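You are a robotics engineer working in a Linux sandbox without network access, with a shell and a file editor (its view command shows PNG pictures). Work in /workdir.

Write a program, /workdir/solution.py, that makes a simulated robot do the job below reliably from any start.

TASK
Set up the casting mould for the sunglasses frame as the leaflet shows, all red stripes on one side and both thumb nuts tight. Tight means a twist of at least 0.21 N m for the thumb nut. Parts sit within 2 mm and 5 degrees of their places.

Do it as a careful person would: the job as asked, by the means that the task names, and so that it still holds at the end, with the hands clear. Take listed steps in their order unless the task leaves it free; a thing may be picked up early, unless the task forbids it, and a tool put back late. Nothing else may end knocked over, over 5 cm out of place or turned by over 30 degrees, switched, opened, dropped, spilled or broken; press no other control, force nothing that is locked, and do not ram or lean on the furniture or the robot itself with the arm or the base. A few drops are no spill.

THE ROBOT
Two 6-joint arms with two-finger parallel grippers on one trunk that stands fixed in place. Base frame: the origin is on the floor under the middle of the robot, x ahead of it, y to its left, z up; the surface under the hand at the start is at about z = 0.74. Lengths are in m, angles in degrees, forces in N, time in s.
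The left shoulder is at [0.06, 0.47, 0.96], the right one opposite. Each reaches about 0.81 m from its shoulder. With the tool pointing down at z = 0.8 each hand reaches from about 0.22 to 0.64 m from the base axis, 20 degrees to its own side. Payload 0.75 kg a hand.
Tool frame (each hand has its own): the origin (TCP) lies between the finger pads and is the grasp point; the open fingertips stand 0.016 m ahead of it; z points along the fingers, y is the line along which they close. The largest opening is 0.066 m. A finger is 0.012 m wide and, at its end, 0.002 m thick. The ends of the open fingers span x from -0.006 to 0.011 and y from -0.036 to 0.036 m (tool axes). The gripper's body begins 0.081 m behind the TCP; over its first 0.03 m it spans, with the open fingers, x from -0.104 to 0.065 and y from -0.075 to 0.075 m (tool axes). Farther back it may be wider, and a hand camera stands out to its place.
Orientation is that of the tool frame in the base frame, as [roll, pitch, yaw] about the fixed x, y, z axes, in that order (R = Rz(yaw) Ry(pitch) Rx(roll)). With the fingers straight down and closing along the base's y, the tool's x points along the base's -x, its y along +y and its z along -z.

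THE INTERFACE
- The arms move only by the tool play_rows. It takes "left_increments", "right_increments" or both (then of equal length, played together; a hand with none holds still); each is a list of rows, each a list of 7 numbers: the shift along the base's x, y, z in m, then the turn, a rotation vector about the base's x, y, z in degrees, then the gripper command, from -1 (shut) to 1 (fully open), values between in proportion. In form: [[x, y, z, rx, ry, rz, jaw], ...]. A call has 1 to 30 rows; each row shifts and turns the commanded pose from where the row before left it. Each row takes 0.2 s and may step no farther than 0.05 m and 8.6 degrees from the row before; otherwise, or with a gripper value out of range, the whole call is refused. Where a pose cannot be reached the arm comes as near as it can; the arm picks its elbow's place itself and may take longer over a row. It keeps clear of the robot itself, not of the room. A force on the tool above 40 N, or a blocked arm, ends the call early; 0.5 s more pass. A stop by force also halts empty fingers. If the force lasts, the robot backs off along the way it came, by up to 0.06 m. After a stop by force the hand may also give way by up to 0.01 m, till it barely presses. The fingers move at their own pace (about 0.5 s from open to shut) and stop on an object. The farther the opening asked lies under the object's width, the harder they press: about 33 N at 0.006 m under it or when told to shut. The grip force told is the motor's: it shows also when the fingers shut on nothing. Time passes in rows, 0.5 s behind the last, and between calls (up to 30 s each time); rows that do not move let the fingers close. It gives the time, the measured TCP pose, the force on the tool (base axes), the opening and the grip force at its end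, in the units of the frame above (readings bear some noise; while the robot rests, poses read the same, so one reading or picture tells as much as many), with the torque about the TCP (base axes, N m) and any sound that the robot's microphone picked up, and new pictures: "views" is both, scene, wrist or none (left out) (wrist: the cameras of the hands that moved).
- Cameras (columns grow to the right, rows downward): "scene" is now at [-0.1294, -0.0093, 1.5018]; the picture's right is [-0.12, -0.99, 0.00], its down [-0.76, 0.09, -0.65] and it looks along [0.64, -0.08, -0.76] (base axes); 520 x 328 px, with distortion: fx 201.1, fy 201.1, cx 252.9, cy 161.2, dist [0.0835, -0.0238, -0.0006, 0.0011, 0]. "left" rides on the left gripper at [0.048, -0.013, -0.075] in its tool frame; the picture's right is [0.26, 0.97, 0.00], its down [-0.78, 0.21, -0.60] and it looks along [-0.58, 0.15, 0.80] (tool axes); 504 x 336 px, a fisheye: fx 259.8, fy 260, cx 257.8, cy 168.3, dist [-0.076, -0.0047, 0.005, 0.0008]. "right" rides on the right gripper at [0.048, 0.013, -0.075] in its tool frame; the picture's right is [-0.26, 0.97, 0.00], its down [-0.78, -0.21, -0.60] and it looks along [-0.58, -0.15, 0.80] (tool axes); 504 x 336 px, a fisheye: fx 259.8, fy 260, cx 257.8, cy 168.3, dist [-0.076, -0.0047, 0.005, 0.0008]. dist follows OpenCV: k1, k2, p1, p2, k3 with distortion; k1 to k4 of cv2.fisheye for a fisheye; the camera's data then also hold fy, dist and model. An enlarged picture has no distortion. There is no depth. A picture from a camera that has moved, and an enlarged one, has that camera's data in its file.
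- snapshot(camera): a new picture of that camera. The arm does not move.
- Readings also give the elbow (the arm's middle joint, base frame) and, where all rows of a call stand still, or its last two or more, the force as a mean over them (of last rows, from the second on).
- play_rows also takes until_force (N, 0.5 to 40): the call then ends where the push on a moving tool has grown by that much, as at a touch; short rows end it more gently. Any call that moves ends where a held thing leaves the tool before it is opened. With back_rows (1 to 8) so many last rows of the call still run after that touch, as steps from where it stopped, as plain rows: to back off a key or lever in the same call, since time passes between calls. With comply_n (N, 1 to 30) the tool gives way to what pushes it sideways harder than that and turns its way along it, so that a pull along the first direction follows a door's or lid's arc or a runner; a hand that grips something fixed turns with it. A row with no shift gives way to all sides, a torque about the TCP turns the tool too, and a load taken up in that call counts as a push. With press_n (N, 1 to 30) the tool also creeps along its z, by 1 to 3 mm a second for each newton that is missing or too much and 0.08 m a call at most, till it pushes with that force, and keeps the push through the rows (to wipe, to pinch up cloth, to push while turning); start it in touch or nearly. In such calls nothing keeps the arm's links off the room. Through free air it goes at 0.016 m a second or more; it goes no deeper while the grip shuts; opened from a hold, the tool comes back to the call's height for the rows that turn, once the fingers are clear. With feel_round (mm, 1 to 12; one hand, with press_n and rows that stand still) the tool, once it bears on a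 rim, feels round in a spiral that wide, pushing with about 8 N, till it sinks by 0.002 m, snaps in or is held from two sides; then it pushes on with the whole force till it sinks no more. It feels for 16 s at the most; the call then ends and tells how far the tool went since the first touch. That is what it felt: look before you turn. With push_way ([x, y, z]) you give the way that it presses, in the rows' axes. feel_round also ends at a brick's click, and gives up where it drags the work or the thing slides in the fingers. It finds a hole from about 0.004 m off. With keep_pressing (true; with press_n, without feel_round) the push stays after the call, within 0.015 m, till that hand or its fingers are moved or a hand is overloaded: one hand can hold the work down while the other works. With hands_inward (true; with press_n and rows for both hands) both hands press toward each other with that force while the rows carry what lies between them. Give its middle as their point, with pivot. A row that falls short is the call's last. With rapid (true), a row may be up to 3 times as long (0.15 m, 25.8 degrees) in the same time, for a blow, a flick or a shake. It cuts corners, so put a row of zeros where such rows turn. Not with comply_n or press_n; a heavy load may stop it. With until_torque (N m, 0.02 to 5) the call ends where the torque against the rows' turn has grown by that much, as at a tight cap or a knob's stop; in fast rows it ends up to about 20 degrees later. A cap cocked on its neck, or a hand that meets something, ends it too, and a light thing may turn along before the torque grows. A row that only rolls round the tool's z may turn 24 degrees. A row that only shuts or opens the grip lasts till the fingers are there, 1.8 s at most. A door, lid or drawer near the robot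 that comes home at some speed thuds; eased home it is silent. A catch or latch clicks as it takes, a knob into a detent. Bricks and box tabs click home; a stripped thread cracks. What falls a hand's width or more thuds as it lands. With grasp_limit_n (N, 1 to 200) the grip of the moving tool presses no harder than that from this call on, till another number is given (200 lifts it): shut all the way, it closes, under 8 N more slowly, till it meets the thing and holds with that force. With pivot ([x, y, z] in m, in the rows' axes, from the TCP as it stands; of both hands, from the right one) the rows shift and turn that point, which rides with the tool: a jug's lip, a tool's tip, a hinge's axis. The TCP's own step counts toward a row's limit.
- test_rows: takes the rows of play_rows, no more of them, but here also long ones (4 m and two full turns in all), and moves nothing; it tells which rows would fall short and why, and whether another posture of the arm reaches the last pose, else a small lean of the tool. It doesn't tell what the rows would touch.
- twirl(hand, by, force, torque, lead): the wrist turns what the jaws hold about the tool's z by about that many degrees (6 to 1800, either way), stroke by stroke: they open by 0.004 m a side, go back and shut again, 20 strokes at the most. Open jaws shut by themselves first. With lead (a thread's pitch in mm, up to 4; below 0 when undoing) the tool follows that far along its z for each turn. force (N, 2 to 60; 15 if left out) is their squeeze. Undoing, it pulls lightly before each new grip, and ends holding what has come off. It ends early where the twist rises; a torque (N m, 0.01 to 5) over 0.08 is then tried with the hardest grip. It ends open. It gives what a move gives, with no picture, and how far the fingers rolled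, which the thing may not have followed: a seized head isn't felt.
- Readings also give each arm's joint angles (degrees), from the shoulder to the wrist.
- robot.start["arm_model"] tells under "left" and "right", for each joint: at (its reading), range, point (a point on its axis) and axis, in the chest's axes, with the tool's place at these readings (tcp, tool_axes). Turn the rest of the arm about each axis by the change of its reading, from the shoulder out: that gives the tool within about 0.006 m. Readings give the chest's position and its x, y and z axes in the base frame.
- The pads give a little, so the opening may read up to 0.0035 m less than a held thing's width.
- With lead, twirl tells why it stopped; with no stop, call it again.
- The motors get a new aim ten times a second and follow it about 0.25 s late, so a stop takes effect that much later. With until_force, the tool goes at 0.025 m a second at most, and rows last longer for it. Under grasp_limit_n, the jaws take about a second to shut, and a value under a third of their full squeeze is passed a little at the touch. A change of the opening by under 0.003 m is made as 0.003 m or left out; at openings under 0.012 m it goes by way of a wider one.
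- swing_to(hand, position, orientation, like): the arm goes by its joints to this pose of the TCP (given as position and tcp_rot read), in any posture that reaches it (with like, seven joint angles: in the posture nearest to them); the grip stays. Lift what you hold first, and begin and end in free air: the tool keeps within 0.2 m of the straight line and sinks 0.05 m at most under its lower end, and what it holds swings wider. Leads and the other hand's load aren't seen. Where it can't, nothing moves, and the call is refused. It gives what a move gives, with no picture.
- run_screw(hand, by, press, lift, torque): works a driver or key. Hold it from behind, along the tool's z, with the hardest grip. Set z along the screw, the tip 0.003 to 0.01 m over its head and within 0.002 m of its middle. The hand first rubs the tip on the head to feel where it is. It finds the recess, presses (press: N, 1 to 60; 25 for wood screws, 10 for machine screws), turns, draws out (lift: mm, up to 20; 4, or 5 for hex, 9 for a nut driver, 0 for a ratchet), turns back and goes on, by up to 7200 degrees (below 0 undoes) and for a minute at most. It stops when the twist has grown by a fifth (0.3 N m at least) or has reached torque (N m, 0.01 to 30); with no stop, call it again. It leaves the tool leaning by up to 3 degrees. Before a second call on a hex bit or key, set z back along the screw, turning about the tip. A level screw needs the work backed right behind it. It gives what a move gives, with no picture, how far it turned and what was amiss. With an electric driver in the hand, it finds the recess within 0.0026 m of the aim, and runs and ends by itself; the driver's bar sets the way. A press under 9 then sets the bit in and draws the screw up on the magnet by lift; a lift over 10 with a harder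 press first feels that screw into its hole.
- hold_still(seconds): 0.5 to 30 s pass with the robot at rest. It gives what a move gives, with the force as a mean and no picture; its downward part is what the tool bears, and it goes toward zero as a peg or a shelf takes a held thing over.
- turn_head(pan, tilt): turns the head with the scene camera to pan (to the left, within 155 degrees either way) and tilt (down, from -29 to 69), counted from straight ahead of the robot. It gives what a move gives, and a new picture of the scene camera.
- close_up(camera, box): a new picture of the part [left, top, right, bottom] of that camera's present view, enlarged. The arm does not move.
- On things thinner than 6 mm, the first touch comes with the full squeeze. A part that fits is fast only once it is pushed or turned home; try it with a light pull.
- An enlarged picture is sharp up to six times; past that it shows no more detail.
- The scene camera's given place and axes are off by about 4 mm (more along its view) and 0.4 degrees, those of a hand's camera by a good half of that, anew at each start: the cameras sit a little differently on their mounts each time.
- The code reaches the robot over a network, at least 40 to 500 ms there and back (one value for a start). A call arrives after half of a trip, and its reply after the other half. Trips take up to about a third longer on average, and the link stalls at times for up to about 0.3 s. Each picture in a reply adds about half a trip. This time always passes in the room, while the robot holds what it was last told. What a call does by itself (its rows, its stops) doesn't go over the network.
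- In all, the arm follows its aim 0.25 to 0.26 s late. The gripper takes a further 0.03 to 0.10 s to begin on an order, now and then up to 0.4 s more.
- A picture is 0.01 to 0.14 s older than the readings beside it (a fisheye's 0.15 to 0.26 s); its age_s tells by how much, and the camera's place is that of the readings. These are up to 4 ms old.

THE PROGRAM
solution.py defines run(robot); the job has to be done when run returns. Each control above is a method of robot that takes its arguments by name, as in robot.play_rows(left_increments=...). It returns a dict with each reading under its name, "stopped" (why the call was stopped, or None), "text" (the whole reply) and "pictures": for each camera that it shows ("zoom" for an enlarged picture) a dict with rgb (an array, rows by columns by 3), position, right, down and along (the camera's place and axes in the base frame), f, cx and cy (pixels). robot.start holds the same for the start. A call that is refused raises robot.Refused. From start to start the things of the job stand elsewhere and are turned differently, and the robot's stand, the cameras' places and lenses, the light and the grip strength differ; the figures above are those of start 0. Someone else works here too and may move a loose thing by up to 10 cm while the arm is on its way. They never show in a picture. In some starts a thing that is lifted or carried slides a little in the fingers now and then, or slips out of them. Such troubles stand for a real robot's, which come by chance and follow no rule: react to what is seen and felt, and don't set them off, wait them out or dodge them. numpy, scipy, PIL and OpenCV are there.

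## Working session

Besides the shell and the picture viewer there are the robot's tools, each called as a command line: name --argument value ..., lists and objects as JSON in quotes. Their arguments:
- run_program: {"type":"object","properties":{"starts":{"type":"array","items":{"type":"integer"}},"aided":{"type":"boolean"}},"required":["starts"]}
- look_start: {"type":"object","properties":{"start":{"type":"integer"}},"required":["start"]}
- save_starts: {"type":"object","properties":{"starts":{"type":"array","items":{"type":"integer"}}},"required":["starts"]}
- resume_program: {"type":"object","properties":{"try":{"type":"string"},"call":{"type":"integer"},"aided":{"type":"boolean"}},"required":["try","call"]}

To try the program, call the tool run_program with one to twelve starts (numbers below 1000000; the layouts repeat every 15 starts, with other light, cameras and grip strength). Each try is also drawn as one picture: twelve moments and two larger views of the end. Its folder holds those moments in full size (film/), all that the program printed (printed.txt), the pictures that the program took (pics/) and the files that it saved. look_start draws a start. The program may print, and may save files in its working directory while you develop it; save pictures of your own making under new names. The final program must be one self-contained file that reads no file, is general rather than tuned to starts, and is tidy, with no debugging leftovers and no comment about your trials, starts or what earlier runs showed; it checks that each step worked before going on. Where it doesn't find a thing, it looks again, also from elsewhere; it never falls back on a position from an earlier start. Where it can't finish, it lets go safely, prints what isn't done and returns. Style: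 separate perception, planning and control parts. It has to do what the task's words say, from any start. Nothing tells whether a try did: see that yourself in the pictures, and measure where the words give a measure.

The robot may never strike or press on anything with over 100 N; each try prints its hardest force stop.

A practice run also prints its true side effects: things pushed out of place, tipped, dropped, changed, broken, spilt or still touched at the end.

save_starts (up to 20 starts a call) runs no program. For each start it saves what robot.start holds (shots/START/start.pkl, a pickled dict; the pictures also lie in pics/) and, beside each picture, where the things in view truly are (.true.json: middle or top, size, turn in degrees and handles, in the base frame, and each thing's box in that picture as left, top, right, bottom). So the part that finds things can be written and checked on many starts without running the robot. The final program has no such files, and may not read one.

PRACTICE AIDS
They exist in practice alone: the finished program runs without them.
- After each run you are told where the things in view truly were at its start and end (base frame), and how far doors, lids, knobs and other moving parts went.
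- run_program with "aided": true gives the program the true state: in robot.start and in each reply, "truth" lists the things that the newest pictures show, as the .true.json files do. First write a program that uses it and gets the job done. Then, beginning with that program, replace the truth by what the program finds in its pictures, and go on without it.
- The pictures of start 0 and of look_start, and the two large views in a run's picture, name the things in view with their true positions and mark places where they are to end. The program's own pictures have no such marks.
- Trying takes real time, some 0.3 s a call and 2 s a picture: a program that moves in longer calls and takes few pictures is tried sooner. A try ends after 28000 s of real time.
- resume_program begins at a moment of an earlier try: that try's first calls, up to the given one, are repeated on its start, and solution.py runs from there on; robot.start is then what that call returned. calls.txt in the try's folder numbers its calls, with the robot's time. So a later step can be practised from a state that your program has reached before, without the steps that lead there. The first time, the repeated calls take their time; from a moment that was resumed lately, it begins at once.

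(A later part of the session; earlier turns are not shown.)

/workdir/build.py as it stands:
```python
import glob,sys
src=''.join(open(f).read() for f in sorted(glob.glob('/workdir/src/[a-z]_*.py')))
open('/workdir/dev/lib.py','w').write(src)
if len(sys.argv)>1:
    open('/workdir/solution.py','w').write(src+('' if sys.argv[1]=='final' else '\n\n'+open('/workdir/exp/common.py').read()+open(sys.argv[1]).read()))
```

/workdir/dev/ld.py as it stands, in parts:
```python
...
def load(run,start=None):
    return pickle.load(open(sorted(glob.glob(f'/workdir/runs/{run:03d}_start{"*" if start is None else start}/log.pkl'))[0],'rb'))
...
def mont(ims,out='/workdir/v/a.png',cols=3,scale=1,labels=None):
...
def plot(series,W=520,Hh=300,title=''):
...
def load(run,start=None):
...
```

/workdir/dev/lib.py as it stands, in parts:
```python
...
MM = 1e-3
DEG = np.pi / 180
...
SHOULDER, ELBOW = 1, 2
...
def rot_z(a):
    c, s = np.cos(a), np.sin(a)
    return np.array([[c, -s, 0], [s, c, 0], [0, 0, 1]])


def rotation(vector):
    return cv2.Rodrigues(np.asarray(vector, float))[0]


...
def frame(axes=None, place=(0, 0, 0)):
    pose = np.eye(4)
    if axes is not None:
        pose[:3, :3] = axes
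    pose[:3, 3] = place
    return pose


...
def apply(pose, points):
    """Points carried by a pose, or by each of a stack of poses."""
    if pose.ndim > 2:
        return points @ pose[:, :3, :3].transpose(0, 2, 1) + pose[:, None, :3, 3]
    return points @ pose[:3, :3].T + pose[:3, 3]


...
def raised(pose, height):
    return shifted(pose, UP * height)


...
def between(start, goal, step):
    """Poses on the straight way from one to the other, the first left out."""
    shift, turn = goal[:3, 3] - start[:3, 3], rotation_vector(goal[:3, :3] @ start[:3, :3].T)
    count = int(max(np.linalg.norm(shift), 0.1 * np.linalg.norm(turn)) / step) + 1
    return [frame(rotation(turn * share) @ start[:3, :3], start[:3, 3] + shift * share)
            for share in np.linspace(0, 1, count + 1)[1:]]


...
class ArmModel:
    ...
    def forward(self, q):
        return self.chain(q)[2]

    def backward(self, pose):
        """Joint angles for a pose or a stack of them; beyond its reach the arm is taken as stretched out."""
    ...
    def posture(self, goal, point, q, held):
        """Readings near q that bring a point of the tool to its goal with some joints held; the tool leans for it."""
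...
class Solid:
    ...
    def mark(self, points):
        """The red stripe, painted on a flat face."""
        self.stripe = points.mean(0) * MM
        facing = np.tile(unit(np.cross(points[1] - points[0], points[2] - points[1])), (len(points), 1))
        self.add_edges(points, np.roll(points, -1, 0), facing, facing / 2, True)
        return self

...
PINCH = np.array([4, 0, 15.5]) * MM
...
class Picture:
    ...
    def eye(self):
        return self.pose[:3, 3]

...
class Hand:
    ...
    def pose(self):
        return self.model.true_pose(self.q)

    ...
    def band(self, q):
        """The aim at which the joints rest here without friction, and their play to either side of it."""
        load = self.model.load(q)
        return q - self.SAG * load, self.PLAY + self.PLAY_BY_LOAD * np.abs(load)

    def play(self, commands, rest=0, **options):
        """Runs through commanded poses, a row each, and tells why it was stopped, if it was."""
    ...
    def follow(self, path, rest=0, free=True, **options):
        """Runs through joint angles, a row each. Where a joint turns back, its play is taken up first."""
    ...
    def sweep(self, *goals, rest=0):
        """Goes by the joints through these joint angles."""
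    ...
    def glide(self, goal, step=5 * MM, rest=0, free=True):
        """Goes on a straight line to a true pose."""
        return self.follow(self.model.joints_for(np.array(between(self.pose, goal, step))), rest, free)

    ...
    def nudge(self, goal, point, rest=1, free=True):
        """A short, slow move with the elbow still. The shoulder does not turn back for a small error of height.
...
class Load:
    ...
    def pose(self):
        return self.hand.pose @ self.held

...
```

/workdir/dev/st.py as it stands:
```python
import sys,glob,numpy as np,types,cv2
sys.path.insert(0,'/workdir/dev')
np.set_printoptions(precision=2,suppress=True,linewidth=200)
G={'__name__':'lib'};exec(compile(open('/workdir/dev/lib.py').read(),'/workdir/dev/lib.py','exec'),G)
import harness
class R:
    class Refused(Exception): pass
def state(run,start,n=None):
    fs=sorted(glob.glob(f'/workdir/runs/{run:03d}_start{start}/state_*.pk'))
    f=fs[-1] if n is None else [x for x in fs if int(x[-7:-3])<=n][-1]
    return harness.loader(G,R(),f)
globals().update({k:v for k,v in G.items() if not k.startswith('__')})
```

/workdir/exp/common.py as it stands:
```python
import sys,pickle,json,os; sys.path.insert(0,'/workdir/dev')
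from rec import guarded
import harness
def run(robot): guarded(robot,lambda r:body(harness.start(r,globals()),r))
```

```bash
cd /workdir/dev && cat > k1.py <<'E'
from st import *
from ld import load
np.set_printoptions(precision=2,suppress=True,linewidth=200)
L=load(19,3);J=state(19,3,219);M=J.models['right']
def rd(r,s='right'): return M.backward(frame(Rotation.from_euler('xyz',r[s+'_tcp_rot'],degrees=True).as_matrix(),r[s+'_position']))
q=None;h=J.hands['right']
for n in list(range(236,246))+list(range(259,270)):
    e=L[n]
    if e['name']!='play_rows': continue
    q1=rd(e['r']);p=[x for x in L[:n] if x['name']=='play_rows'][-1];q0=rd(p['r'])
    rows=np.array(e['kw']['right_increments'])
    if 'goal' in e:
        t=M.posture(e['goal'],e['point'],q0,[1,2]);mid,play=h.band(q1)
        # joint change of the sent rows
        P=M.forward(p.get('aim',q0));P2=P.copy()
        for r in rows: P2=frame(rotation(r[3:6]*DEG)@P2[:3,:3],P2[:3,3]+r[:3])
        print(n,len(rows),'want',(t-q0)/DEG,'sent',(M.backward(P2)-M.backward(P))/DEG,'got',(q1-q0)/DEG,'lead',(e['aim']-mid)/play)
E
python3 k1.py
```

```text
236 10 want [-0.04  0.    0.   -0.29 -0.09 -0.02] sent [-0.26  1.28 -0.5  -0.78 -0.9   1.2 ] got [-0.13  1.03 -0.22 -0.86 -0.49  0.92] lead [-0.59  0.94 -0.2  -1.42 -2.13  0.99]
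239 6 want [ 0.16  0.    0.   -0.27 -0.24  0.43] sent [ 0.34  0.8   0.07 -0.78 -0.66  1.22] got [ 0.01  0.72  0.16 -0.95 -1.37  0.98] lead [ 1.    1.01  0.27 -0.35  1.64  1.81]
240 4 want [ 0.15  0.    0.   -0.1   0.38  0.55] sent [ 0.14  0.44 -0.1  -0.5  -0.03  0.92] got [ 0.23  0.19  0.06 -0.19 -0.08  0.75] lead [ 0.64  1.11 -0.15 -2.27  1.    1.97]
241 3 want [-0.08  0.    0.   -0.14  0.25  0.12] sent [-0.28  0.11  0.06 -0.19  0.06  0.22] got [-0.    0.11 -0.11 -0.01  0.15  0.32] lead [-1.    1.06  0.32 -1.    0.59  1.18]
242 3 want [-0.07  0.    0.   -0.07  0.16 -0.29] sent [-0.08  0.1  -0.11 -0.18  0.03 -0.44] got [-0.    0.31 -0.03 -0.83  0.16  0.35] lead [-1.    0.94  0.09  2.24  0.15 -1.  ]
243 2 want [-0.07  0.    0.    0.55 -0.19 -0.34] sent [-0.07 -0.21 -0.03  0.43 -0.32 -0.34] got [-0.06 -0.02  0.07  0.1  -0.14 -0.56] lead [-1.05  0.77 -0.2   3.24 -1.25 -0.24]
244 2 want [-0.01  0.    0.    0.37 -0.13  0.33] sent [ 0.03 -0.02  0.07  0.14 -0.1   0.52] got [ 0.01  0.02 -0.03  0.02  0.05  0.54] lead [-0.94  0.73  0.09  1.   -1.    0.31]
245 2 want [-0.03  0.    0.    0.37 -0.16 -0.24] sent [ 0.   -0.   -0.03  0.37 -0.16 -0.43] got [-0.04  0.04 -0.41  1.17  0.   -0.9 ] lead [-0.6   0.69  0.07 -2.97 -1.    1.22]
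259 12 want [ 0.13  0.    0.   -0.61  0.28  0.57] sent [ 0.06  1.23  0.41 -1.26 -0.85  1.66] got [ 0.14  1.39 -0.05 -1.37 -0.68  1.91] lead [ 0.96  0.95  0.14 -1.66 -0.74  0.84]
263 7 want [-0.06  0.    0.   -0.32 -0.18  0.63] sent [-0.03  0.59  0.5  -0.93 -0.97  1.45] got [ 0.03  0.75 -0.18 -0.81 -0.61  1.6 ] lead [-1.    0.94 -0.24 -0.64 -1.2  -0.19]
264 4 want [-0.09  0.    0.    0.19  0.1  -0.52] sent [-0.09  0.49  0.09 -0.15 -0.22 -0.21] got [-0.06  0.6  -0.04 -0.2   0.03 -0.11] lead [-1.15  0.93  0.11 -0.52 -1.   -0.91]
265 3 want [-0.04  0.    0.    0.02 -0.35  0.14] sent [-0.02 -0.2  -0.04  0.02 -0.35  0.42] got [-0.09  0.04 -0.01  0.13 -0.03  0.01] lead [-0.79  0.72  0.04 -1.   -1.    1.  ]
266 3 want [ 0.05  0.    0.   -0.12 -0.32  0.15] sent [ 0.27 -0.   -0.01 -0.12 -0.33  0.15] got [ 0.02  0.1  -0.08 -0.41 -0.67  0.56] lead [ 1.    0.63  0.23  0.43  0.57 -0.39]
267 3 want [ 0.03  0.    0.    0.31  0.38 -0.45] sent [ 0.03  0.   -0.08  0.37  0.42 -0.54] got [ 0.01 -0.02  0.13 -0.08 -0.12 -0.2 ] lead [ 1.    0.65  0.32  1.    1.   -1.83]
268 3 want [ 0.02  0.    0.    0.26  0.34 -0.06] sent [-0.01  0.   -0.12  0.26  0.34  0.07] got [ 0.08 -0.05  0.08  0.32  0.37 -0.15] lead [ 0.24  0.69 -0.23  0.69  0.88 -0.68]
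269 3 want [-0.06  0.    0.   -0.12 -0.1   0.18] sent [-0.2  -0.    0.08 -0.29 -0.3   0.43] got [-0.06 -0.04  0.06  0.15 -0.13 -0.15] lead [-0.98  0.73 -0.17 -1.   -0.82  1.  ]
```

```bash
cd /workdir/dev && cat > k2.py <<'E'
from st import *
from ld import load
np.set_printoptions(precision=2,suppress=True,linewidth=200)
L=load(19,3);J=state(19,3,219);M=J.models['right']
def rd(r,s='right'): return M.backward(frame(Rotation.from_euler('xyz',r[s+'_tcp_rot'],degrees=True).as_matrix(),r[s+'_position']))
print([k for k in L[240]['r'] if k!='pictures'])
for n in list(range(239,246))+list(range(263,270)):
    e=L[n];r=e['r'];j=[v for k,v in r.items() if 'right_joint' in k][0]
    print(n,r['time'],rd(r)/DEG,j,r['right_position'],r['right_tcp_rot'])
print(np.array(L[242]['kw']['right_increments'])*[1e3,1e3,1e3,1,1,1,1])
print(np.array(L[245]['kw']['right_increments'])*[1e3,1e3,1e3,1,1,1,1])
E
python3 k2.py
```

```text
['stopped', 'text', 'time', 'left_position', 'left_tcp_rot', 'left_contact_force', 'left_ft_torque', 'left_width', 'left_grasp_force', 'left_joint angles', 'left_elbow', 'right_position', 'right_tcp_rot', 'right_contact_force', 'right_ft_torque', 'right_width', 'right_grasp_force', 'right_joint angles', 'right_elbow', "right joints allow a turn about the tool's z of", 'chest position', 'chest axes', 'head pan, tilt']
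239 513.2 [ 57.96  51.36  70.14 -46.69  44.37 -95.99] [58.0, 51.5, 0.0, 69.9, -46.7, 44.5, -96.1] [0.4642, -0.0159, 0.7872] [179.1, -38.5, 4.6]
240 514.6 [ 58.19  51.55  70.19 -46.87  44.3  -95.24] [58.2, 51.8, 0.0, 69.9, -47.0, 44.4, -95.2] [0.4623, -0.0148, 0.7852] [179.4, -38.5, 4.2]
241 515.9 [ 58.19  51.66  70.08 -46.88  44.45 -94.92] [58.2, 51.8, 0.0, 69.9, -47.0, 44.4, -94.8] [0.4625, -0.0151, 0.7847] [179.5, -38.5, 3.8]
242 517.1 [ 58.18  51.97  70.04 -47.71  44.61 -94.58] [58.2, 52.1, 0.0, 69.9, -47.8, 44.6, -94.6] [0.4637, -0.0164, 0.7829] [178.8, -38.9, 4.3]
243 518.2 [ 58.12  51.95  70.12 -47.61  44.47 -95.14] [58.1, 52.1, 0.0, 70.0, -47.7, 44.5, -95.1] [0.4638, -0.0166, 0.7826] [178.5, -38.8, 4.9]
244 519.2 [ 58.14  51.97  70.09 -47.59  44.53 -94.6 ] [58.1, 52.1, 0.0, 69.9, -47.6, 44.5, -94.7] [0.4637, -0.0166, 0.7825] [178.9, -38.8, 4.2]
245 520.3 [ 58.1   52.01  69.67 -46.43  44.53 -95.5 ] [58.1, 52.1, 0.0, 69.6, -46.5, 44.5, -95.5] [0.4629, -0.015, 0.7826] [179.3, -38.2, 4.0]
263 568.0 [ 58.13  52.4   67.39 -43.71  47.33 -98.77] [58.1, 52.5, 0.0, 67.3, -43.7, 47.3, -98.9] [0.4628, -0.0145, 0.7869] [177.7, -37.0, 4.5]
264 569.4 [ 58.08  52.99  67.35 -43.91  47.35 -98.88] [58.1, 53.1, 0.0, 67.3, -44.1, 47.3, -98.8] [0.4628, -0.0164, 0.7812] [176.9, -36.8, 5.1]
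265 570.7 [ 57.99  53.03  67.33 -43.78  47.32 -98.87] [58.0, 53.1, 0.0, 67.3, -43.9, 47.3, -98.8] [0.4632, -0.0169, 0.7807] [177.0, -36.7, 4.9]
266 571.9 [ 58.01  53.13  67.25 -44.19  46.65 -98.31] [58.0, 53.2, 0.0, 67.3, -44.3, 46.6, -98.3] [0.4641, -0.0144, 0.7809] [177.8, -37.1, 4.6]
267 573.2 [ 58.02  53.11  67.38 -44.27  46.53 -98.51] [58.0, 53.2, 0.0, 67.3, -44.3, 46.6, -98.6] [0.4639, -0.0145, 0.7805] [177.6, -37.1, 5.0]
268 574.5 [ 58.1   53.06  67.46 -43.95  46.9  -98.66] [58.1, 53.2, 0.0, 67.3, -43.9, 46.9, -98.7] [0.4624, -0.0154, 0.78] [177.3, -36.8, 5.0]
269 575.7 [ 58.04  53.02  67.52 -43.8   46.77 -98.81] [58.0, 53.2, 0.0, 67.3, -43.9, 46.9, -98.8] [0.4625, -0.0155, 0.7799] [177.4, -36.7, 5.0]
[[ 0.79  0.13  0.58 -0.21 -0.13  0.29 -1.  ]
 [ 0.36 -0.55 -0.75 -0.16 -0.02  0.04 -1.  ]
 [ 0.    0.    0.    0.    0.    0.   -1.  ]]
[[-0.62  0.74 -0.36  0.05  0.23  0.25 -1.  ]
 [ 0.    0.    0.    0.    0.    0.   -1.  ]]
```

```bash
cd /workdir && cat > exp/w.py <<'E'
def body(J,r):
    h=J.hands['right'];M=h.model
    h.sweep(np.array([40,30,70,-47,44,-95])*DEG,rest=5)
    aim=M.backward(h.command)
    def go(tag,d,rest=1):
        nonlocal aim
        aim=aim+np.array(d)*DEG;r.tag=tag;h.play([M.forward(aim)],rest);r.mark(aim=aim)
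    for j,st in((3,.1),(4,.1),(5,.1),(0,.05)):
        for sg in(1,-1):
            for k in range(16): go('j%d'%j,np.eye(6)[j]*st*sg)
    for k in range(8): go('zero',np.zeros(6))
    for k in range(20): go('tiny',np.eye(6)[5]*.001*(-1)**k)
    for k in range(20): go('pm',np.eye(6)[4]*.6*(-1)**k)
    for k in range(20): go('pm4',np.eye(6)[3]*.6*(-1)**k)
E
python3 build.py exp/w.py
```

```text
(no output)
```

run_program --starts '[3]'

```text
start 3: the program ran to its end; ended at 215 s after 198 calls; force stops 0; side effects: none; picture: runs/020_start3/film.png
truly, at the start (base frame, m): cavity plate middle [0.506, 0.233, 0.766], turned -91.0 degrees; cover plate middle [0.603, 0.232, 0.765], turned -91.0 degrees; clamp bar middle [0.683, 0.231, 0.763], turned -91.0 degrees; blue lens core middle [0.474, -0.376, 0.763], turned 35.0 degrees; yellow lens core middle [0.462, -0.251, 0.763], turned -90.0 degrees; nose core middle [0.498, -0.409, 0.763], turned -137.0 degrees; hinge insert middle [0.493, -0.19, 0.751], turned -125.0 degrees; core pin middle [0.502, -0.458, 0.754], turned -30.0 degrees; thick washer middle [0.576, -0.233, 0.761], turned -90.0 degrees; vent riser middle [0.696, -0.193, 0.762], turned -26.0 degrees; hinge insert middle [0.519, -0.264, 0.756], turned -90.0 degrees; core pin middle [0.713, -0.242, 0.754], turned 163.0 degrees; thick washer middle [0.576, -0.289, 0.761], turned -90.0 degrees; vent riser middle [0.553, -0.457, 0.762], turned -153.0 degrees; pouring funnel middle [0.642, -0.325, 0.767], turned -90.0 degrees; thumb nut middle [0.554, -0.35, 0.759], turned 36.0 degrees
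truly, at the end (base frame, m): cavity plate middle [0.506, 0.233, 0.766], turned -91.0 degrees; cover plate middle [0.603, 0.232, 0.765], turned -91.0 degrees; clamp bar middle [0.683, 0.231, 0.763], turned -91.0 degrees; blue lens core middle [0.474, -0.376, 0.763], turned 35.0 degrees; yellow lens core middle [0.462, -0.251, 0.763], turned -90.0 degrees; nose core middle [0.498, -0.409, 0.763], turned -137.0 degrees; hinge insert middle [0.519, -0.264, 0.756], turned -90.0 degrees; core pin middle [0.713, -0.242, 0.754], turned 163.0 degrees; thick washer middle [0.576, -0.289, 0.761], turned -90.0 degrees; vent riser middle [0.553, -0.457, 0.762], turned -153.0 degrees; pouring funnel middle [0.642, -0.325, 0.767], turned -90.0 degrees; thumb nut middle [0.554, -0.35, 0.759], turned 36.0 degrees; thumb nut middle [0.599, -0.436, 0.759], turned -11.0 degrees; bolster plate middle [0.629, -0.045, 0.775], turned -90.0 degrees; right mould parts board middle [0.554, -0.325, 0.751], turned -90.0 degrees; mould leaflet middle [0.874, -0.108, 0.873], turned -82.0 degrees
```

```bash
cd /workdir/dev && cat > k3.py <<'E'
from st import *
from ld import load,plot,mont
L=[e for e in load(20,3) if 'aim' in e]
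Q=np.array([np.delete(e['r']['right_joint angles'],2) for e in L]);A=np.array([e['aim'] for e in L])/DEG;x=np.arange(len(L))
ims=[plot([(x,A[:,j]-A[0,j]),(x,Q[:,j]-A[0,j])],640,260,'j%d'%(j+1)) for j in range(6)]
mont(ims,cols=2)
E
python3 k3.py
```

```text
(no output)
```

View /workdir/v/a.png

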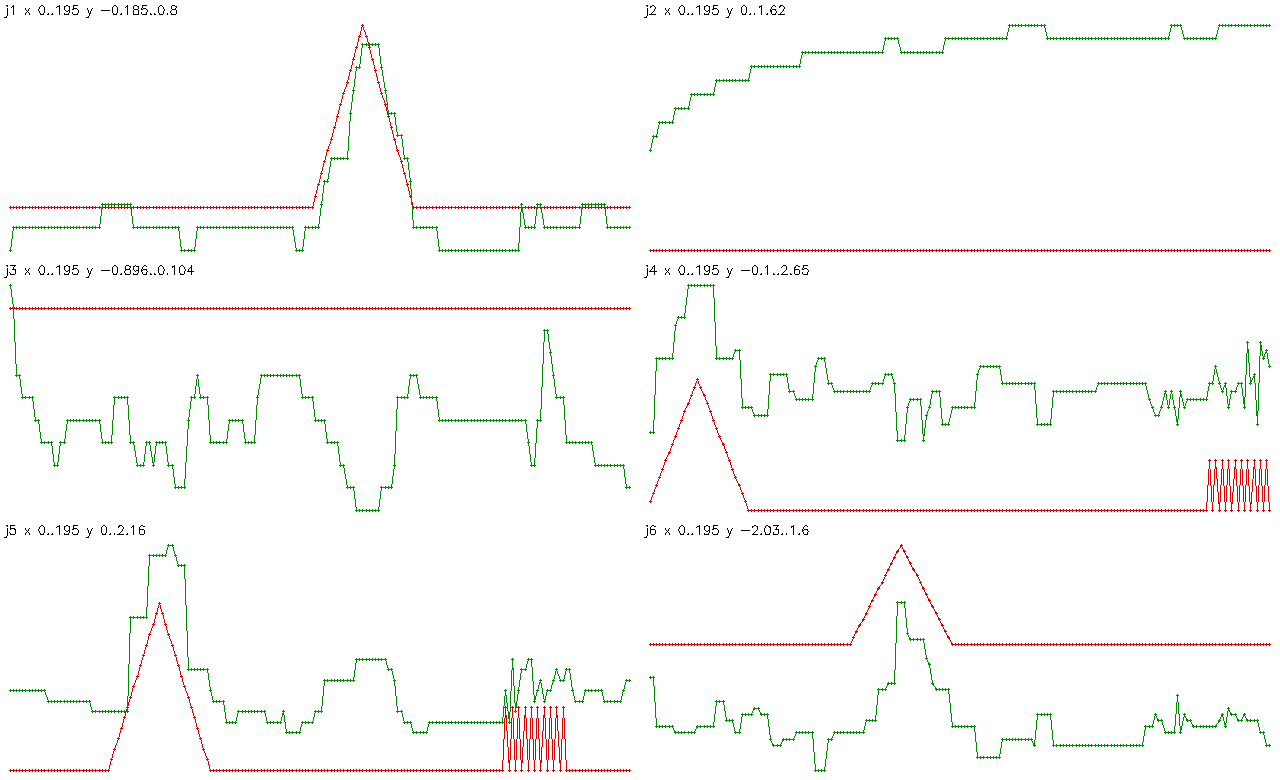

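```bash
cd /workdir/dev && cat > k4.py <<'E'
from st import *
from ld import load,plot,mont
L=[e for e in load(20,3) if 'aim' in e]
Q=np.array([np.delete(e['r']['right_joint angles'],2) for e in L]);A=np.array([e['aim'] for e in L])/DEG
P=np.array([e['r']['right_position'] for e in L])*1e3
for k in list(range(1,34))+list(range(64,97)):
    print(k,L[k]['tag'],np.round((Q[k]-Q[k-1])*10).astype(int),np.round((P[k]-P[k-1])*10).astype(int),round(L[k]['r']['time']-L[k-1]['r']['time'],1),end=' | ' if k%2 else '\n')
print(L[5]['r']['text'])
E
python3 k4.py | sed -E 's/ +/ /g'
```

```text
1 j3 [ 1 1 -1 0 0 0] [ 1 12 -5] 1.1 | 2 j3 [ 0 0 -3 9 0 -8] [-9 17 -1] 1.0
3 j3 [0 1 0 0 0 0] [2 1 2] 1.1 | 4 j3 [ 0 0 -1 0 0 0] [1 0 1] 1.0
5 j3 [0 0 0 0 0 0] [2 1 0] 1.1 | 6 j3 [0 0 0 0 0 0] [0 0 0] 1.0
7 j3 [0 0 0 0 0 0] [2 3 1] 1.1 | 8 j3 [ 0 1 -1 4 0 -1] [-5 2 -6] 1.0
9 j3 [0 0 0 1 0 0] [2 1 0] 1.1 | 10 j3 [ 0 0 -1 0 0 0] [2 0 1] 1.0
11 j3 [0 0 0 0 0 0] [1 1 0] 1.1 | 12 j3 [ 0 0 0 4 -1 0] [-5 7 -8] 1.0
13 j3 [0 1 0 0 0 0] [1 1 0] 1.1 | 14 j3 [ 0 0 -1 0 0 0] [0 0 0] 1.0
15 j3 [0 0 0 0 0 1] [ 0 0 -3] 1.1 | 16 j3 [0 0 1 0 0 0] [-2 1 -6] 1.0
17 j3 [0 0 0 0 0 0] [ 0 0 -3] 1.1 | 18 j3 [0 0 1 0 0 0] [ 0 -1 -2] 1.1
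19 j3 [0 0 0 0 0 0] [ 1 0 -2] 1.0 | 20 j3 [0 0 0 0 0 0] [ 0 0 -1] 1.1
21 j3 [ 0 1 0 -9 0 4] [ 8 -9 13] 1.0 | 22 j3 [0 0 0 0 0 0] [ 0 1 -1] 1.1
23 j3 [0 0 0 0 0 0] [-1 0 -2] 1.0 | 24 j3 [ 0 0 0 0 0 -3] [ 0 1 -2] 1.1
25 j3 [0 0 0 0 0 0] [3 2 0] 1.0 | 26 j3 [ 0 0 0 0 -1 0] [ 0 1 -2] 1.1
27 j3 [ 0 0 0 1 0 -2] [-1 1 -1] 1.0 | 28 j3 [0 0 0 0 0 0] [1 1 1] 1.1
29 j3 [ 1 0 -1 -7 0 3] [ 7 -3 14] 1.0 | 30 j3 [0 0 0 0 0 0] [1 0 1] 1.1
31 j3 [0 0 0 0 0 0] [ 0 0 -1] 1.0 | 32 j4 [0 1 0 0 0 0] [-1 0 -3] 1.1
33 j4 [ 0 0 2 -1 0 1] [-3 -3 -8] 1.0 | 64 j5 [ 0 0 0 0 -1 0] [1 4 0] 1.0
65 j5 [0 0 0 0 0 0] [1 0 1] 1.1 | 66 j5 [0 0 0 0 0 0] [0 0 0] 1.0
67 j5 [0 0 0 0 0 0] [0 0 0] 1.1 | 68 j5 [ 0 0 0 0 -2 2] [ 3 8 -2] 1.0
69 j5 [0 0 1 0 0 0] [-1 -1 -3] 1.1 | 70 j5 [0 0 0 1 0 0] [-1 0 -2] 1.0
71 j5 [0 0 0 0 0 0] [ 0 0 -2] 1.1 | 72 j5 [0 0 0 0 1 5] [-1 -2 -1] 1.0
73 j5 [0 0 0 0 0 0] [0 0 2] 1.1 | 74 j5 [ 0 1 -1 1 0 0] [0 1 0] 1.0
75 j5 [0 0 0 0 0 1] [0 0 1] 1.1 | 76 j5 [0 0 0 0 0 0] [ 0 0 -1] 1.0
77 j5 [ 0 0 0 -1 0 0] [ 0 0 -1] 1.1 | 78 j5 [ 0 0 2 -7 0 13] [ 4 -12 2] 1.0
79 j5 [ 0 -1 1 0 0 0] [-1 -1 -2] 1.1 | 80 j5 [0 0 0 0 0 0] [-1 0 -2] 1.0
81 j5 [ 0 0 0 4 -1 -5] [-5 6 -7] 1.1 | 82 j5 [ 0 0 0 1 0 -1] [-1 1 -1] 1.0
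83 j5 [0 0 0 0 0 0] [1 0 1] 1.1 | 84 j5 [0 0 0 0 0 0] [1 0 1] 1.0
85 j5 [0 0 0 0 0 0] [0 0 1] 1.1 | 86 j5 [ 0 0 0 -5 1 0] [ 5 -3 7] 1.0
87 j5 [ 0 0 0 3 -2 -3] [-4 9 -3] 1.1 | 88 j5 [ 0 0 0 1 0 -1] [-1 0 -3] 1.1
89 j5 [ 0 0 0 2 0 -3] [-3 2 -4] 1.0 | 90 j5 [-1 0 0 0 0 -1] [ 4 -7 2] 1.1
91 j5 [0 0 0 0 0 0] [ 1 -1 1] 1.0 | 92 j5 [ 0 0 -1 -4 1 0] [ 6 -7 7] 1.0
93 j5 [1 1 0 0 0 0] [0 1 2] 1.1 | 94 j5 [0 0 0 0 0 0] [0 0 1] 1.1
95 j5 [ 0 0 0 2 0 -6] [-2 3 -3] 1.0 | 96 j0 [ 0 0 -1 0 1 0] [0 0 1] 1.1
time: 14.4
left_position: [0.2893, -0.0097, 0.9508]
left_tcp_rot: [179.3, -0.4, 179.9]
left_contact_force: [2.1, -5.0, 1.0]
left_ft_torque: [0.13, 0.08, 0.01]
left_width: 0.0661
left_grasp_force: 0.0
left_joint angles: [64.4, 38.8, 0.0, 52.4, 0.1, 89.7, 64.3]
left_elbow: [0.1609, 0.2588, 1.157]
right_position: [0.6015, -0.1449, 1.0193]
right_tcp_rot: [-154.0, -47.3, -32.3]
right_contact_force: [-10.3, -8.2, -0.5]
right_ft_torque: [-0.2, 0.14, -0.2]
right_width: 0.0661
right_grasp_force: 0.1
right_joint angles: [40.0, 30.6, 0.0, 68.4, -44.6, 45.1, -97.1]
right_elbow: [0.2159, -0.339, 1.188]
right joints allow a turn about the tool's z of: [270.0, -70.0]
chest position: [-0.0001, -0.0, 0.96]
chest axes: [[1.0, 0.0, 0.0], [0.0, 1.0, 0.0], [0.0, 0.0, 1.0]]
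head pan, tilt: [-7.0, 34.3]
```

```bash
cd /workdir && cat > exp/w.py <<'E'
def body(J,r):
    h=J.hands['right'];M=h.model;rs=np.random.default_rng(0)
    for q in ([46,30,84,0,62,25],[52,38,70,-47,44,-95]):
        q=np.array(q)*DEG;home=M.forward(q)
        for k in range(32):
            mode=k%4;r.tag=''
            h.follow([q+np.array([0,-2.5,0,0,1,0])*DEG,q+np.array([0,-1.2,0,0,.5,0])*DEG,q+np.array([0,-.5,0,0,.2,0])*DEG,q],2)
            p0=h.pose;q0=h.q;r.tag='m%d'%mode
            if mode==0: h.nudge(raised(p0,-4*MM),PINCH)
            if mode==1:
                t=M.posture(raised(p0,-4*MM),PINCH,h.q,[ELBOW]);h.play([M.forward(M.backward(h.command)+t-h.q)],1)
            if mode==2: h.play([raised(h.command,-4*MM)],1)
            if mode==3:
                h.play([],1,press_n=3,push_way=[0,0,-1]);h.command=raised(h.command,h.pose[2,3]-p0[2,3])
            r.mark(d=rot_z(-q[0])@(apply(h.pose,PINCH)-apply(p0,PINCH))/MM,dq=(h.q-q0)/DEG)
E
python3 build.py exp/w.py
```

```text
(no output)
```

run_program --starts '[3]'

```text
start 3: the program ran to its end; ended at 156 s after 128 calls; force stops 0; side effects: none; picture: runs/021_start3/film.png
truly, at the start (base frame, m): cavity plate middle [0.506, 0.233, 0.766], turned -91.0 degrees; cover plate middle [0.603, 0.232, 0.765], turned -91.0 degrees; clamp bar middle [0.683, 0.231, 0.763], turned -91.0 degrees; blue lens core middle [0.474, -0.376, 0.763], turned 35.0 degrees; yellow lens core middle [0.462, -0.251, 0.763], turned -90.0 degrees; nose core middle [0.498, -0.409, 0.763], turned -137.0 degrees; hinge insert middle [0.493, -0.19, 0.751], turned -125.0 degrees; core pin middle [0.502, -0.458, 0.754], turned -30.0 degrees; thick washer middle [0.576, -0.233, 0.761], turned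 -90.0 degrees; vent riser middle [0.696, -0.193, 0.762], turned -26.0 degrees; hinge insert middle [0.519, -0.264, 0.756], turned -90.0 degrees; core pin middle [0.713, -0.242, 0.754], turned 163.0 degrees; thick washer middle [0.576, -0.289, 0.761], turned -90.0 degrees; vent riser middle [0.553, -0.457, 0.762], turned -153.0 degrees; pouring funnel middle [0.642, -0.325, 0.767], turned -90.0 degrees; thumb nut middle [0.554, -0.35, 0.759], turned 36.0 degrees
truly, at the end (base frame, m): cavity plate middle [0.506, 0.233, 0.766], turned -91.0 degrees; cover plate middle [0.603, 0.232, 0.765], turned -91.0 degrees; clamp bar middle [0.683, 0.231, 0.763], turned -91.0 degrees; blue lens core middle [0.474, -0.376, 0.763], turned 35.0 degrees; yellow lens core middle [0.462, -0.251, 0.763], turned -90.0 degrees; nose core middle [0.498, -0.409, 0.763], turned -137.0 degrees; hinge insert middle [0.493, -0.19, 0.751], turned -125.0 degrees; guide pin middle [0.585, -0.193, 0.751], turned 141.0 degrees; core pin middle [0.502, -0.458, 0.754], turned -30.0 degrees; thick washer middle [0.576, -0.233, 0.761], turned -90.0 degrees; hinge insert middle [0.519, -0.264, 0.756], turned -90.0 degrees; guide pin middle [0.519, -0.346, 0.756], turned -90.0 degrees; thick washer middle [0.576, -0.289, 0.761], turned -90.0 degrees; vent riser middle [0.553, -0.457, 0.762], turned -153.0 degrees; pouring funnel middle [0.642, -0.325, 0.767], turned -90.0 degrees; thumb nut middle [0.554, -0.35, 0.759], turned 36.0 degrees
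```

```bash
cd /workdir/dev && cat > k5.py <<'E'
from st import *
from ld import load
L=[e for e in load(21,3) if 'd' in e]
np.set_printoptions(precision=1,suppress=True,linewidth=200)
for h in (L[:32],L[32:]):
    for m in range(4):
        d=np.array([e['d'] for e in h[m::4]]);print(m,'rad',d[:,0],'tan',d[:,1],'z',d[:,2])
print(L[3]['r']['text'][:300])
E
python3 k5.py; tail -3 ../runs/021_start3/notes.txt
```

```text
0 rad [ 1.8  0.9 -0.2 -0.9  0.4  0.7 -1.2  1.9] tan [-0.1  0.1  0.1  0.6 -0.2 -0.1  0.3  0.2] z [-1.8 -4.1 -6.4 -8.9 -5.8 -4.1 -8.1 -4.4]
1 rad [-0.3  0.8 -1.4  1.7  0.2  0.2  0.4  1.3] tan [ 0.1 -0.4 -0.1 -0.1  0.1 -0.1 -0.  -0. ] z [-4.4 -1.9 -7.8 -1.8 -3.7 -4.4 -5.4 -4.5]
2 rad [1.  0.2 0.4 0.3 0.7 1.5 0.6 1.8] tan [-0.4  0.2 -0.1 -0.1 -0.2  0.  -0.   0.2] z [-4.3 -3.3 -4.1 -3.3 -2.1 -3.5 -2.3 -3.7]
3 rad [ 0.7  0.2  0.7  0.2  0.3  0.3 -0.2 -0.5] tan [-0.2  0.1  0.  -0.   0.1 -0.2 -0.  -0.1] z [-0.4 -0.8 -0.5 -1.  -1.1 -1.  -2.1 -1.5]
0 rad [ 1.7 -6.   0.1  0.1  0.  -0.  -0.   0. ] tan [46.5 25.4 -0.1  0.1  0.1 -0.  -0.   0. ] z [-36.8 -26.5   0.    0.    0.   -0.1  -0.1   0. ]
1 rad [ 0.5 -0.3  0.1  0.   0.1  0.1  0.   0. ] tan [-0.1 -0.6  0.1  0.1  0.1  0.1  0.   0. ] z [ 0.5 -2.9 -0.1 -0.1 -0.1 -0.1  0.   0. ]
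2 rad [ 0.1  0.4  0.1  0.   0.1 -0.   0.   0.1] tan [ 0.1  0.1 -0.   0.   0.1 -0.   0.   0.1] z [ 0.   0.2 -0.1  0.  -0.  -0.1 -0.1 -0.1]
3 rad [ 0.1  0.1 -0.1 -0.1  0.1 -0.   0.  -0.1] tan [ 0.1 -0.   0.2 -0.2  0.2  0.  -0.   0.1] z [ 0.  -0.1 -0.1 -0.1  0.  -0.5 -0.1 -0.1]
time: 13.0
left_position: [0.2893, -0.0097, 0.9508]
left_tcp_rot: [179.3, -0.4, 179.9]
left_contact_force: [2.3, -3.9, 1.0]
left_ft_torque: [0.13, 0.07, -0.02]
left_width: 0.0661
left_grasp_force: 0.0
left_joint angles: [64.4, 38.8, 0.0, 52.4, 0.1, 89.7, 64.3]
left_elbow: [0.1611, 0.259, 1.1559]
rig
[114|144|68|1]        nudge z121.5 err [-0.  -0.   3.9] [-0.  0. -0.] dq [0.   0.01 0.01] F [-2. -3.  1.] w66.1
[122|151|71|1]        nudge z121.2 err [0. 0. 4.] [0. 0. 0.] dq [0. 0. 0.] F [-1. -3.  1.] w66.1
[128|156|74|1] end
```

```bash
cd /workdir/dev && cat > k5.py <<'E'
from st import *
from ld import load
A=load(21,3)
np.set_printoptions(precision=1,suppress=True,linewidth=200)
q=lambda e:np.delete(e['r']['right_joint angles'],2)
for m in range(4):
  for k,e in enumerate(A[:66]):
    if 'd' in e and e['tag']=='m%d'%m:
        rows=np.array(e['kw']['right_increments'])
        print(m,np.round((q(e)-q(A[k-1]))*10).astype(int),'d',e['d'],'sent',rot_z(-46*DEG)@rows[:,:3].sum(0)*1e3,rot_z(-46*DEG)@rows[:,3:6].sum(0),len(rows))
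for k in (65,66,67,68,69,73,74,75): print(k,q(A[k]),A[k]['r']['right_position'],A[k]['r']['time'],A[k]['r']['text'].split('right_elbow')[1][30:].replace('\n','|')[:50],A[k]['r']['text'].split('time:')[0],np.array(A[k]['kw']['right_increments'])[:,:6].sum(0)*[1e3,1e3,1e3,1,1,1])
E
python3 k5.py | sed -E 's/ +/ /g'
```

```text
0 [ 0 0 4 0 -11 0] d [ 1.8 -0.1 -1.8] sent [-2.1 -0.5 -5.5] [-0. -0.1 -0.1] 6
0 [ 0 3 3 0 -9 0] d [ 0.9 0.1 -4.1] sent [ 0.3 -0.1 -6.2] [-0. 0.4 0. ] 4
0 [ 0 8 0 0 -4 0] d [-0.2 0.1 -6.4] sent [ 1.4 -0.3 -5.7] [-0. 0.2 0. ] 4
0 [ 0 11 0 2 -3 0] d [-0.9 0.6 -8.9] sent [ 0.8 -0.3 -7.5] [-0. 0.4 -0. ] 4
0 [ 0 7 0 0 -5 0] d [ 0.4 -0.2 -5.8] sent [ 0.6 -0. -6.9] [0. 0.3 0. ] 4
0 [ 0 5 -1 0 -4 0] d [ 0.7 -0.1 -4.1] sent [ 0.6 0.1 -6. ] [0. 0.4 0. ] 4
0 [ 0 10 0 0 -2 0] d [-1.2 0.3 -8.1] sent [ 0.3 -0.3 -7.5] [-0. 0.4 0. ] 4
0 [ 0 6 0 0 -8 0] d [ 1.9 0.2 -4.4] sent [-0.4 0. -8.2] [ 0. 0.7 -0. ] 6
1 [ 0 5 0 0 -1 0] d [-0.3 0.1 -4.4] sent [ 0.1 0. -4. ] [-0. 0.2 0. ] 2
1 [-1 2 0 0 -3 0] d [ 0.8 -0.4 -1.9] sent [ 0.1 0. -4. ] [-0. 0.2 0. ] 2
1 [ 0 9 0 0 -1 0] d [-1.4 -0.1 -7.8] sent [ 0.1 0. -4. ] [-0. 0.2 0. ] 2
1 [ 0 2 0 0 -5 0] d [ 1.7 -0.1 -1.8] sent [ 0.1 0. -4. ] [-0. 0.2 -0. ] 2
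1 [ 0 4 0 0 -3 0] d [ 0.2 0.1 -3.7] sent [ 0.1 0. -4. ] [-0. 0.2 0. ] 2
1 [ 0 5 0 -1 -1 -3] d [ 0.2 -0.1 -4.4] sent [ 0.1 0. -4. ] [-0. 0.2 0. ] 2
1 [ 0 7 0 2 -4 -1] d [ 0.4 -0. -5.4] sent [ 0.1 -0. -4. ] [-0. 0.2 0. ] 2
1 [ 0 6 0 0 -6 0] d [ 1.3 -0. -4.5] sent [ 0.1 -0. -4. ] [-0. 0.2 -0. ] 2
2 [-1 5 0 0 -6 -1] d [ 1. -0.4 -4.3] sent [ 0. 0. -4.] [0. 0. 0.] 2
2 [ 0 3 1 0 -5 0] d [ 0.2 0.2 -3.3] sent [ 0. 0. -4.] [0. 0. 0.] 2
2 [ 0 5 0 0 -2 0] d [ 0.4 -0.1 -4.1] sent [ 0. 0. -4.] [0. 0. 0.] 2
2 [ 0 4 0 0 -3 0] d [ 0.3 -0.1 -3.3] sent [ 0. 0. -4.] [0. 0. 0.] 2
2 [ 0 3 0 0 -3 0] d [ 0.7 -0.2 -2.1] sent [ 0. 0. -4.] [0. 0. 0.] 2
2 [ 0 5 0 0 -5 0] d [ 1.5 0. -3.5] sent [ 0. 0. -4.] [0. 0. 0.] 2
2 [ 0 3 0 0 -4 0] d [ 0.6 -0. -2.3] sent [ 0. 0. -4.] [0. 0. 0.] 2
2 [ 0 4 0 0 -7 0] d [ 1.8 0.2 -3.7] sent [ 0. 0. -4.] [0. 0. 0.] 2
3 [ 0 1 0 0 -2 0] d [ 0.7 -0.2 -0.4] sent [0. 0. 0.] [0. 0. 0.] 1
3 [0 2 0 0 0 1] d [ 0.2 0.1 -0.8] sent [0. 0. 0.] [0. 0. 0.] 1
3 [ 0 1 0 0 -2 0] d [ 0.7 0. -0.5] sent [0. 0. 0.] [0. 0. 0.] 1
3 [ 0 1 0 0 -1 0] d [ 0.2 -0. -1. ] sent [0. 0. 0.] [0. 0. 0.] 1
3 [ 0 1 -1 0 -1 0] d [ 0.3 0.1 -1.1] sent [0. 0. 0.] [0. 0. 0.] 1
3 [ 0 2 -1 0 -2 0] d [ 0.3 -0.2 -1. ] sent [0. 0. 0.] [0. 0. 0.] 1
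3 [0 2 0 0 0 0] d [-0.2 -0. -2.1] sent [0. 0. 0.] [0. 0. 0.] 1
3 [ 0 1 1 -1 0 0] d [-0.5 -0.1 -1.5] sent [0. 0. 0.] [0. 0. 0.] 1
65 [ 50.9 38. 67.7 -16. 75.1 -0.2] [0.4291, -0.0997, 0.8863] 98.3 t hand out of reach, approached as far as the arm [124.1 76.4 69. -68.4 -29.2 137.4]
66 [51.7 33.4 82.4 -6.9 55.2 50.5] [0.3956, -0.0763, 0.8506] 101.1 joints allow a turn about the tool's z of: [120.0 [-34.6 25.2 -19.4 24.9 0.1 -48.5]
67 [ 53.2 35.9 72.4 -15.3 64.5 28.3] [0.4194, -0.0692, 0.8818] 102.6 ht hand out of reach, approached as far as the arm [121.3 35.9 50.8 -70.3 -27.2 126.5]
68 [ 53.2 35.9 72.3 -15.3 64.6 28.2] [0.4197, -0.0689, 0.8823] 103.4 t hand out of reach, approached as far as the arm [ 0.1 0.2 -4.1 -0.2 0.2 0. ]
69 [ 53.2 35.9 72.2 -15.3 64.6 28.2] [0.4196, -0.069, 0.8823] 104.3 t hand out of reach, approached as far as the arm [ 58.6 49.8 40.1 -36.3 -16.9 62.1]
73 [ 53.3 36.2 71.8 -15.8 64.9 27.6] [0.4205, -0.0687, 0.8824] 107.7 t hand out of reach, approached as far as the arm [103.2 27. 50.1 -77.4 -22.1 118.3]
74 [ 53.3 33.1 82.5 -10.1 51.8 61.6] [0.3979, -0.0623, 0.8561] 109.5 ght hand out of reach, approached as far as the ar [-42.5 18.9 -20.6 32.5 6.7 -61. ]
75 [ 54.1 35.2 73.1 -15.7 61.7 39.8] [0.4171, -0.0579, 0.8864] 111.0 t hand out of reach, approached as far as the arm [120.8 18.4 54.7 -85.7 -24.6 135.9]
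```

```bash
cd /workdir/dev && python3 -c "
from ld import *
A=load(21,3)
for k in (65,68): 
    r=A[k]['r'];print(len(A[k]['kw']['right_increments']),r['stopped'],[l for l in r['text'].split('\n') if 'reach' in l],[k for k in r if 'left' not in k and 'right' not in k])
"; grep -c "" ../runs/021_start3/calls.txt; sed -n 66,67p ../runs/021_start3/calls.txt | cut -c1-300
for r in 15 16 17 18 19; do for d in ../runs/0${r}_start*; do python3 -c "
from ld import *
import re
d='$d';A=load($r,int(d.split('start')[1]));print(d,[k for k,e in enumerate(A) if 'out of reach' in e['r']['text']])"; done; done
```

```text
24 None ['right hand out of reach, approached as far as the arm can: row 6 (row 6: the arm would meet the other arm; short by 0.009 m and 8.0 degrees)'] ['stopped', 'text', 'time', 'chest position', 'chest axes', 'head pan, tilt', 'pictures']
2 None ['right hand out of reach, approached as far as the arm can: row 1 (row 1: the arm would meet the other arm; short by 0.005 m and 0.0 degrees)'] ['stopped', 'text', 'time', 'chest position', 'chest axes', 'head pan, tilt', 'pictures']
128
66 101.1 s play_rows
67 102.6 s play_rows
../runs/015_start0 []
../runs/015_start2 []
../runs/015_start3 []
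../runs/015_start4 []
../runs/016_start0 []
../runs/017_start0 []
../runs/018_start0 []
../runs/019_start0 []
../runs/019_start11 []
../runs/019_start2 []
../runs/019_start3 []
```

```bash
cd /workdir && cat > exp/w.py <<'E'
def body(J,r):
    h=J.hands['left'];h.sweep(np.array([-15,-30,120,0,90,-14])*DEG)
    h=J.hands['right'];M=h.model
    q=np.array([46,20,84,0,72,25])*DEG
    for mode,(dz,rot,rows) in enumerate([(3,0,1),(3,.15,1),(3,0,3),(3,.15,3),(1,0,1),(1,.15,1),(6,0,1),(3,0,6)]):
        r.tag='';h.sweep(q-np.array([0,4,0,0,0,0])*DEG);h.glide(M.forward(q),rest=2);r.tag='m%d'%mode
        for k in range(20):
            g=raised(h.command,-dz*MM);g[:3,:3]=rotation(rot_z(q[0])@[0,rot*DEG,0])@g[:3,:3]
            P=between(h.command,g,dz*MM/rows*1.01)
            h.play(P,1);r.mark(aim=M.backward(h.command),cmd=h.command,pose=h.pose)
E
python3 build.py exp/w.py
```

```text
(no output)
```

run_program --starts '[3]'

```text
start 3: the program ran to its end; ended at 244 s after 177 calls; force stops 0; side effects: none; picture: runs/022_start3/film.png
truly, at the start (base frame, m): cavity plate middle [0.506, 0.233, 0.766], turned -91.0 degrees; cover plate middle [0.603, 0.232, 0.765], turned -91.0 degrees; clamp bar middle [0.683, 0.231, 0.763], turned -91.0 degrees; blue lens core middle [0.474, -0.376, 0.763], turned 35.0 degrees; yellow lens core middle [0.462, -0.251, 0.763], turned -90.0 degrees; nose core middle [0.498, -0.409, 0.763], turned -137.0 degrees; hinge insert middle [0.493, -0.19, 0.751], turned -125.0 degrees; core pin middle [0.502, -0.458, 0.754], turned -30.0 degrees; thick washer middle [0.576, -0.233, 0.761], turned -90.0 degrees; vent riser middle [0.696, -0.193, 0.762], turned -26.0 degrees; hinge insert middle [0.519, -0.264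, 0.756], turned -90.0 degrees; core pin middle [0.713, -0.242, 0.754], turned 163.0 degrees; thick washer middle [0.576, -0.289, 0.761], turned -90.0 degrees; vent riser middle [0.553, -0.457, 0.762], turned -153.0 degrees; pouring funnel middle [0.642, -0.325, 0.767], turned -90.0 degrees; thumb nut middle [0.554, -0.35, 0.759], turned 36.0 degrees
truly, at the end (base frame, m): cavity plate middle [0.506, 0.233, 0.766], turned -91.0 degrees; cover plate middle [0.603, 0.232, 0.765], turned -91.0 degrees; clamp bar middle [0.683, 0.231, 0.763], turned -91.0 degrees; blue lens core middle [0.474, -0.376, 0.763], turned 35.0 degrees; yellow lens core middle [0.462, -0.251, 0.763], turned -90.0 degrees; nose core middle [0.498, -0.409, 0.763], turned -137.0 degrees; hinge insert middle [0.493, -0.19, 0.751], turned -125.0 degrees; guide pin middle [0.585, -0.193, 0.751], turned 141.0 degrees; core pin middle [0.502, -0.458, 0.754], turned -30.0 degrees; vent riser middle [0.696, -0.193, 0.762], turned -26.0 degrees; guide pin middle [0.519, -0.346, 0.756], turned -90.0 degrees; core pin middle [0.713, -0.242, 0.754], turned 163.0 degrees; thick washer middle [0.576, -0.289, 0.761], turned -90.0 degrees; vent riser middle [0.553, -0.457, 0.762], turned -153.0 degrees; pouring funnel middle [0.642, -0.325, 0.767], turned -90.0 degrees; thumb nut middle [0.554, -0.35, 0.759], turned 36.0 degrees
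```

```bash
cd /workdir/dev && cat > k6.py <<'E'
from st import *
from ld import load
A=load(22,3)
np.set_printoptions(precision=2,suppress=True,linewidth=200)
for m in range(8):
    L=[e for e in A if e['tag']=='m%d'%m and 'aim' in e]
    Q=np.array([np.delete(e['r']['right_joint angles'],2)-e['aim']/DEG for e in L])[2:]
    D=np.array([rot_z(-46*DEG)@(e['pose'][:3,3]-e['cmd'][:3,3])/MM for e in L])[2:]
    print(m,'diff sd q',np.diff(Q,axis=0).std(0),'xyz',np.diff(D,axis=0).std(0),'lag1',np.array([np.corrcoef(np.diff(D[:,i])[1:],np.diff(D[:,i])[:-1])[0,1] for i in range(3)]))
    print('    j2',np.round((Q[:,1]-Q[:,1].mean())*10).astype(int),'j5',np.round((Q[:,4]-Q[:,4].mean())*10).astype(int))
E
python3 k6.py | sed -E 's/ +/ /g'
```

```text
0 diff sd q [0. 0.1 0.18 0. 0.14 0. ] xyz [0.62 0.16 0.59] lag1 [ 0. -0.42 -0.39]
 j2 [ 0 0 1 0 0 1 0 0 0 1 0 0 -2 -3 -1 1 1 1] j5 [ 0 0 0 0 1 0 0 -1 1 0 0 1 0 -3 0 0 0 -2]
1 diff sd q [0. 0.17 0.16 0. 0.23 0. ] xyz [0.6 0.22 1.13] lag1 [-0.02 -0.5 -0.27]
 j2 [ 1 -2 0 3 2 -1 0 1 -1 -2 -1 -2 0 0 0 1 0 2] j5 [-1 2 2 1 3 0 0 2 -2 0 1 -2 0 0 -3 0 -2 0]
2 diff sd q [0. 0.08 0.2 0.02 0.13 0.02] xyz [0.81 0.12 0.89] lag1 [-0.55 0.02 -0.36]
 j2 [ 1 1 0 0 -1 1 1 -1 -1 -1 -1 0 -1 0 0 -1 0 0] j5 [ 1 2 0 0 -1 0 0 1 -1 0 -1 0 0 0 0 1 0 -3]
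3 diff sd q [0.04 0.16 0.13 0.07 0.18 0.05] xyz [0.4 0.29 0.81] lag1 [-0.15 -0.52 -0.43]
 j2 [-1 2 0 1 -1 -2 1 2 -1 0 -1 -1 1 0 0 -2 0 0] j5 [-1 2 -1 0 0 -2 -1 2 -1 1 0 -1 0 2 0 0 0 -1]
4 diff sd q [0. 0.06 0.07 0.02 0.09 0. ] xyz [0.27 0.11 0.34] lag1 [-0.15 -0.44 -0.81]
 j2 [ 1 1 0 0 -1 0 -1 1 0 0 -1 -1 -1 0 0 1 0 -1] j5 [ 1 0 -1 0 -1 -1 -1 0 1 -1 1 0 -1 0 1 0 1 1]
5 diff sd q [0.02 0.17 0.1 0.04 0.19 0.02] xyz [0.52 0.27 1.11] lag1 [-0.29 0.11 -0.13]
 j2 [ 2 1 0 -1 -2 2 0 -1 0 1 0 0 -2 -2 2 2 0 -1] j5 [-1 1 1 0 0 1 -1 -3 0 0 -1 -1 -2 -3 3 2 2 1]
6 diff sd q [0.06 0.1 0.15 0. 0.09 0.04] xyz [0.63 0.25 0.54] lag1 [-0.44 0.18 -0.32]
 j2 [ 0 0 0 0 -1 0 0 -1 0 0 -1 -1 1 1 1 1 1 0] j5 [ 1 -1 -1 1 0 0 1 0 0 -1 0 -1 -1 0 -1 0 1 1]
7 diff sd q [0.02 0.11 0.13 0.02 0.16 0. ] xyz [0.52 0.16 0.9 ] lag1 [-0.69 -0.29 -0.63]
 j2 [ 1 1 0 1 -1 -2 0 0 -1 1 0 -1 1 0 1 0 0 0] j5 [ 2 0 0 2 -1 0 -1 -1 -1 0 0 0 1 1 -1 0 -2 1]
```

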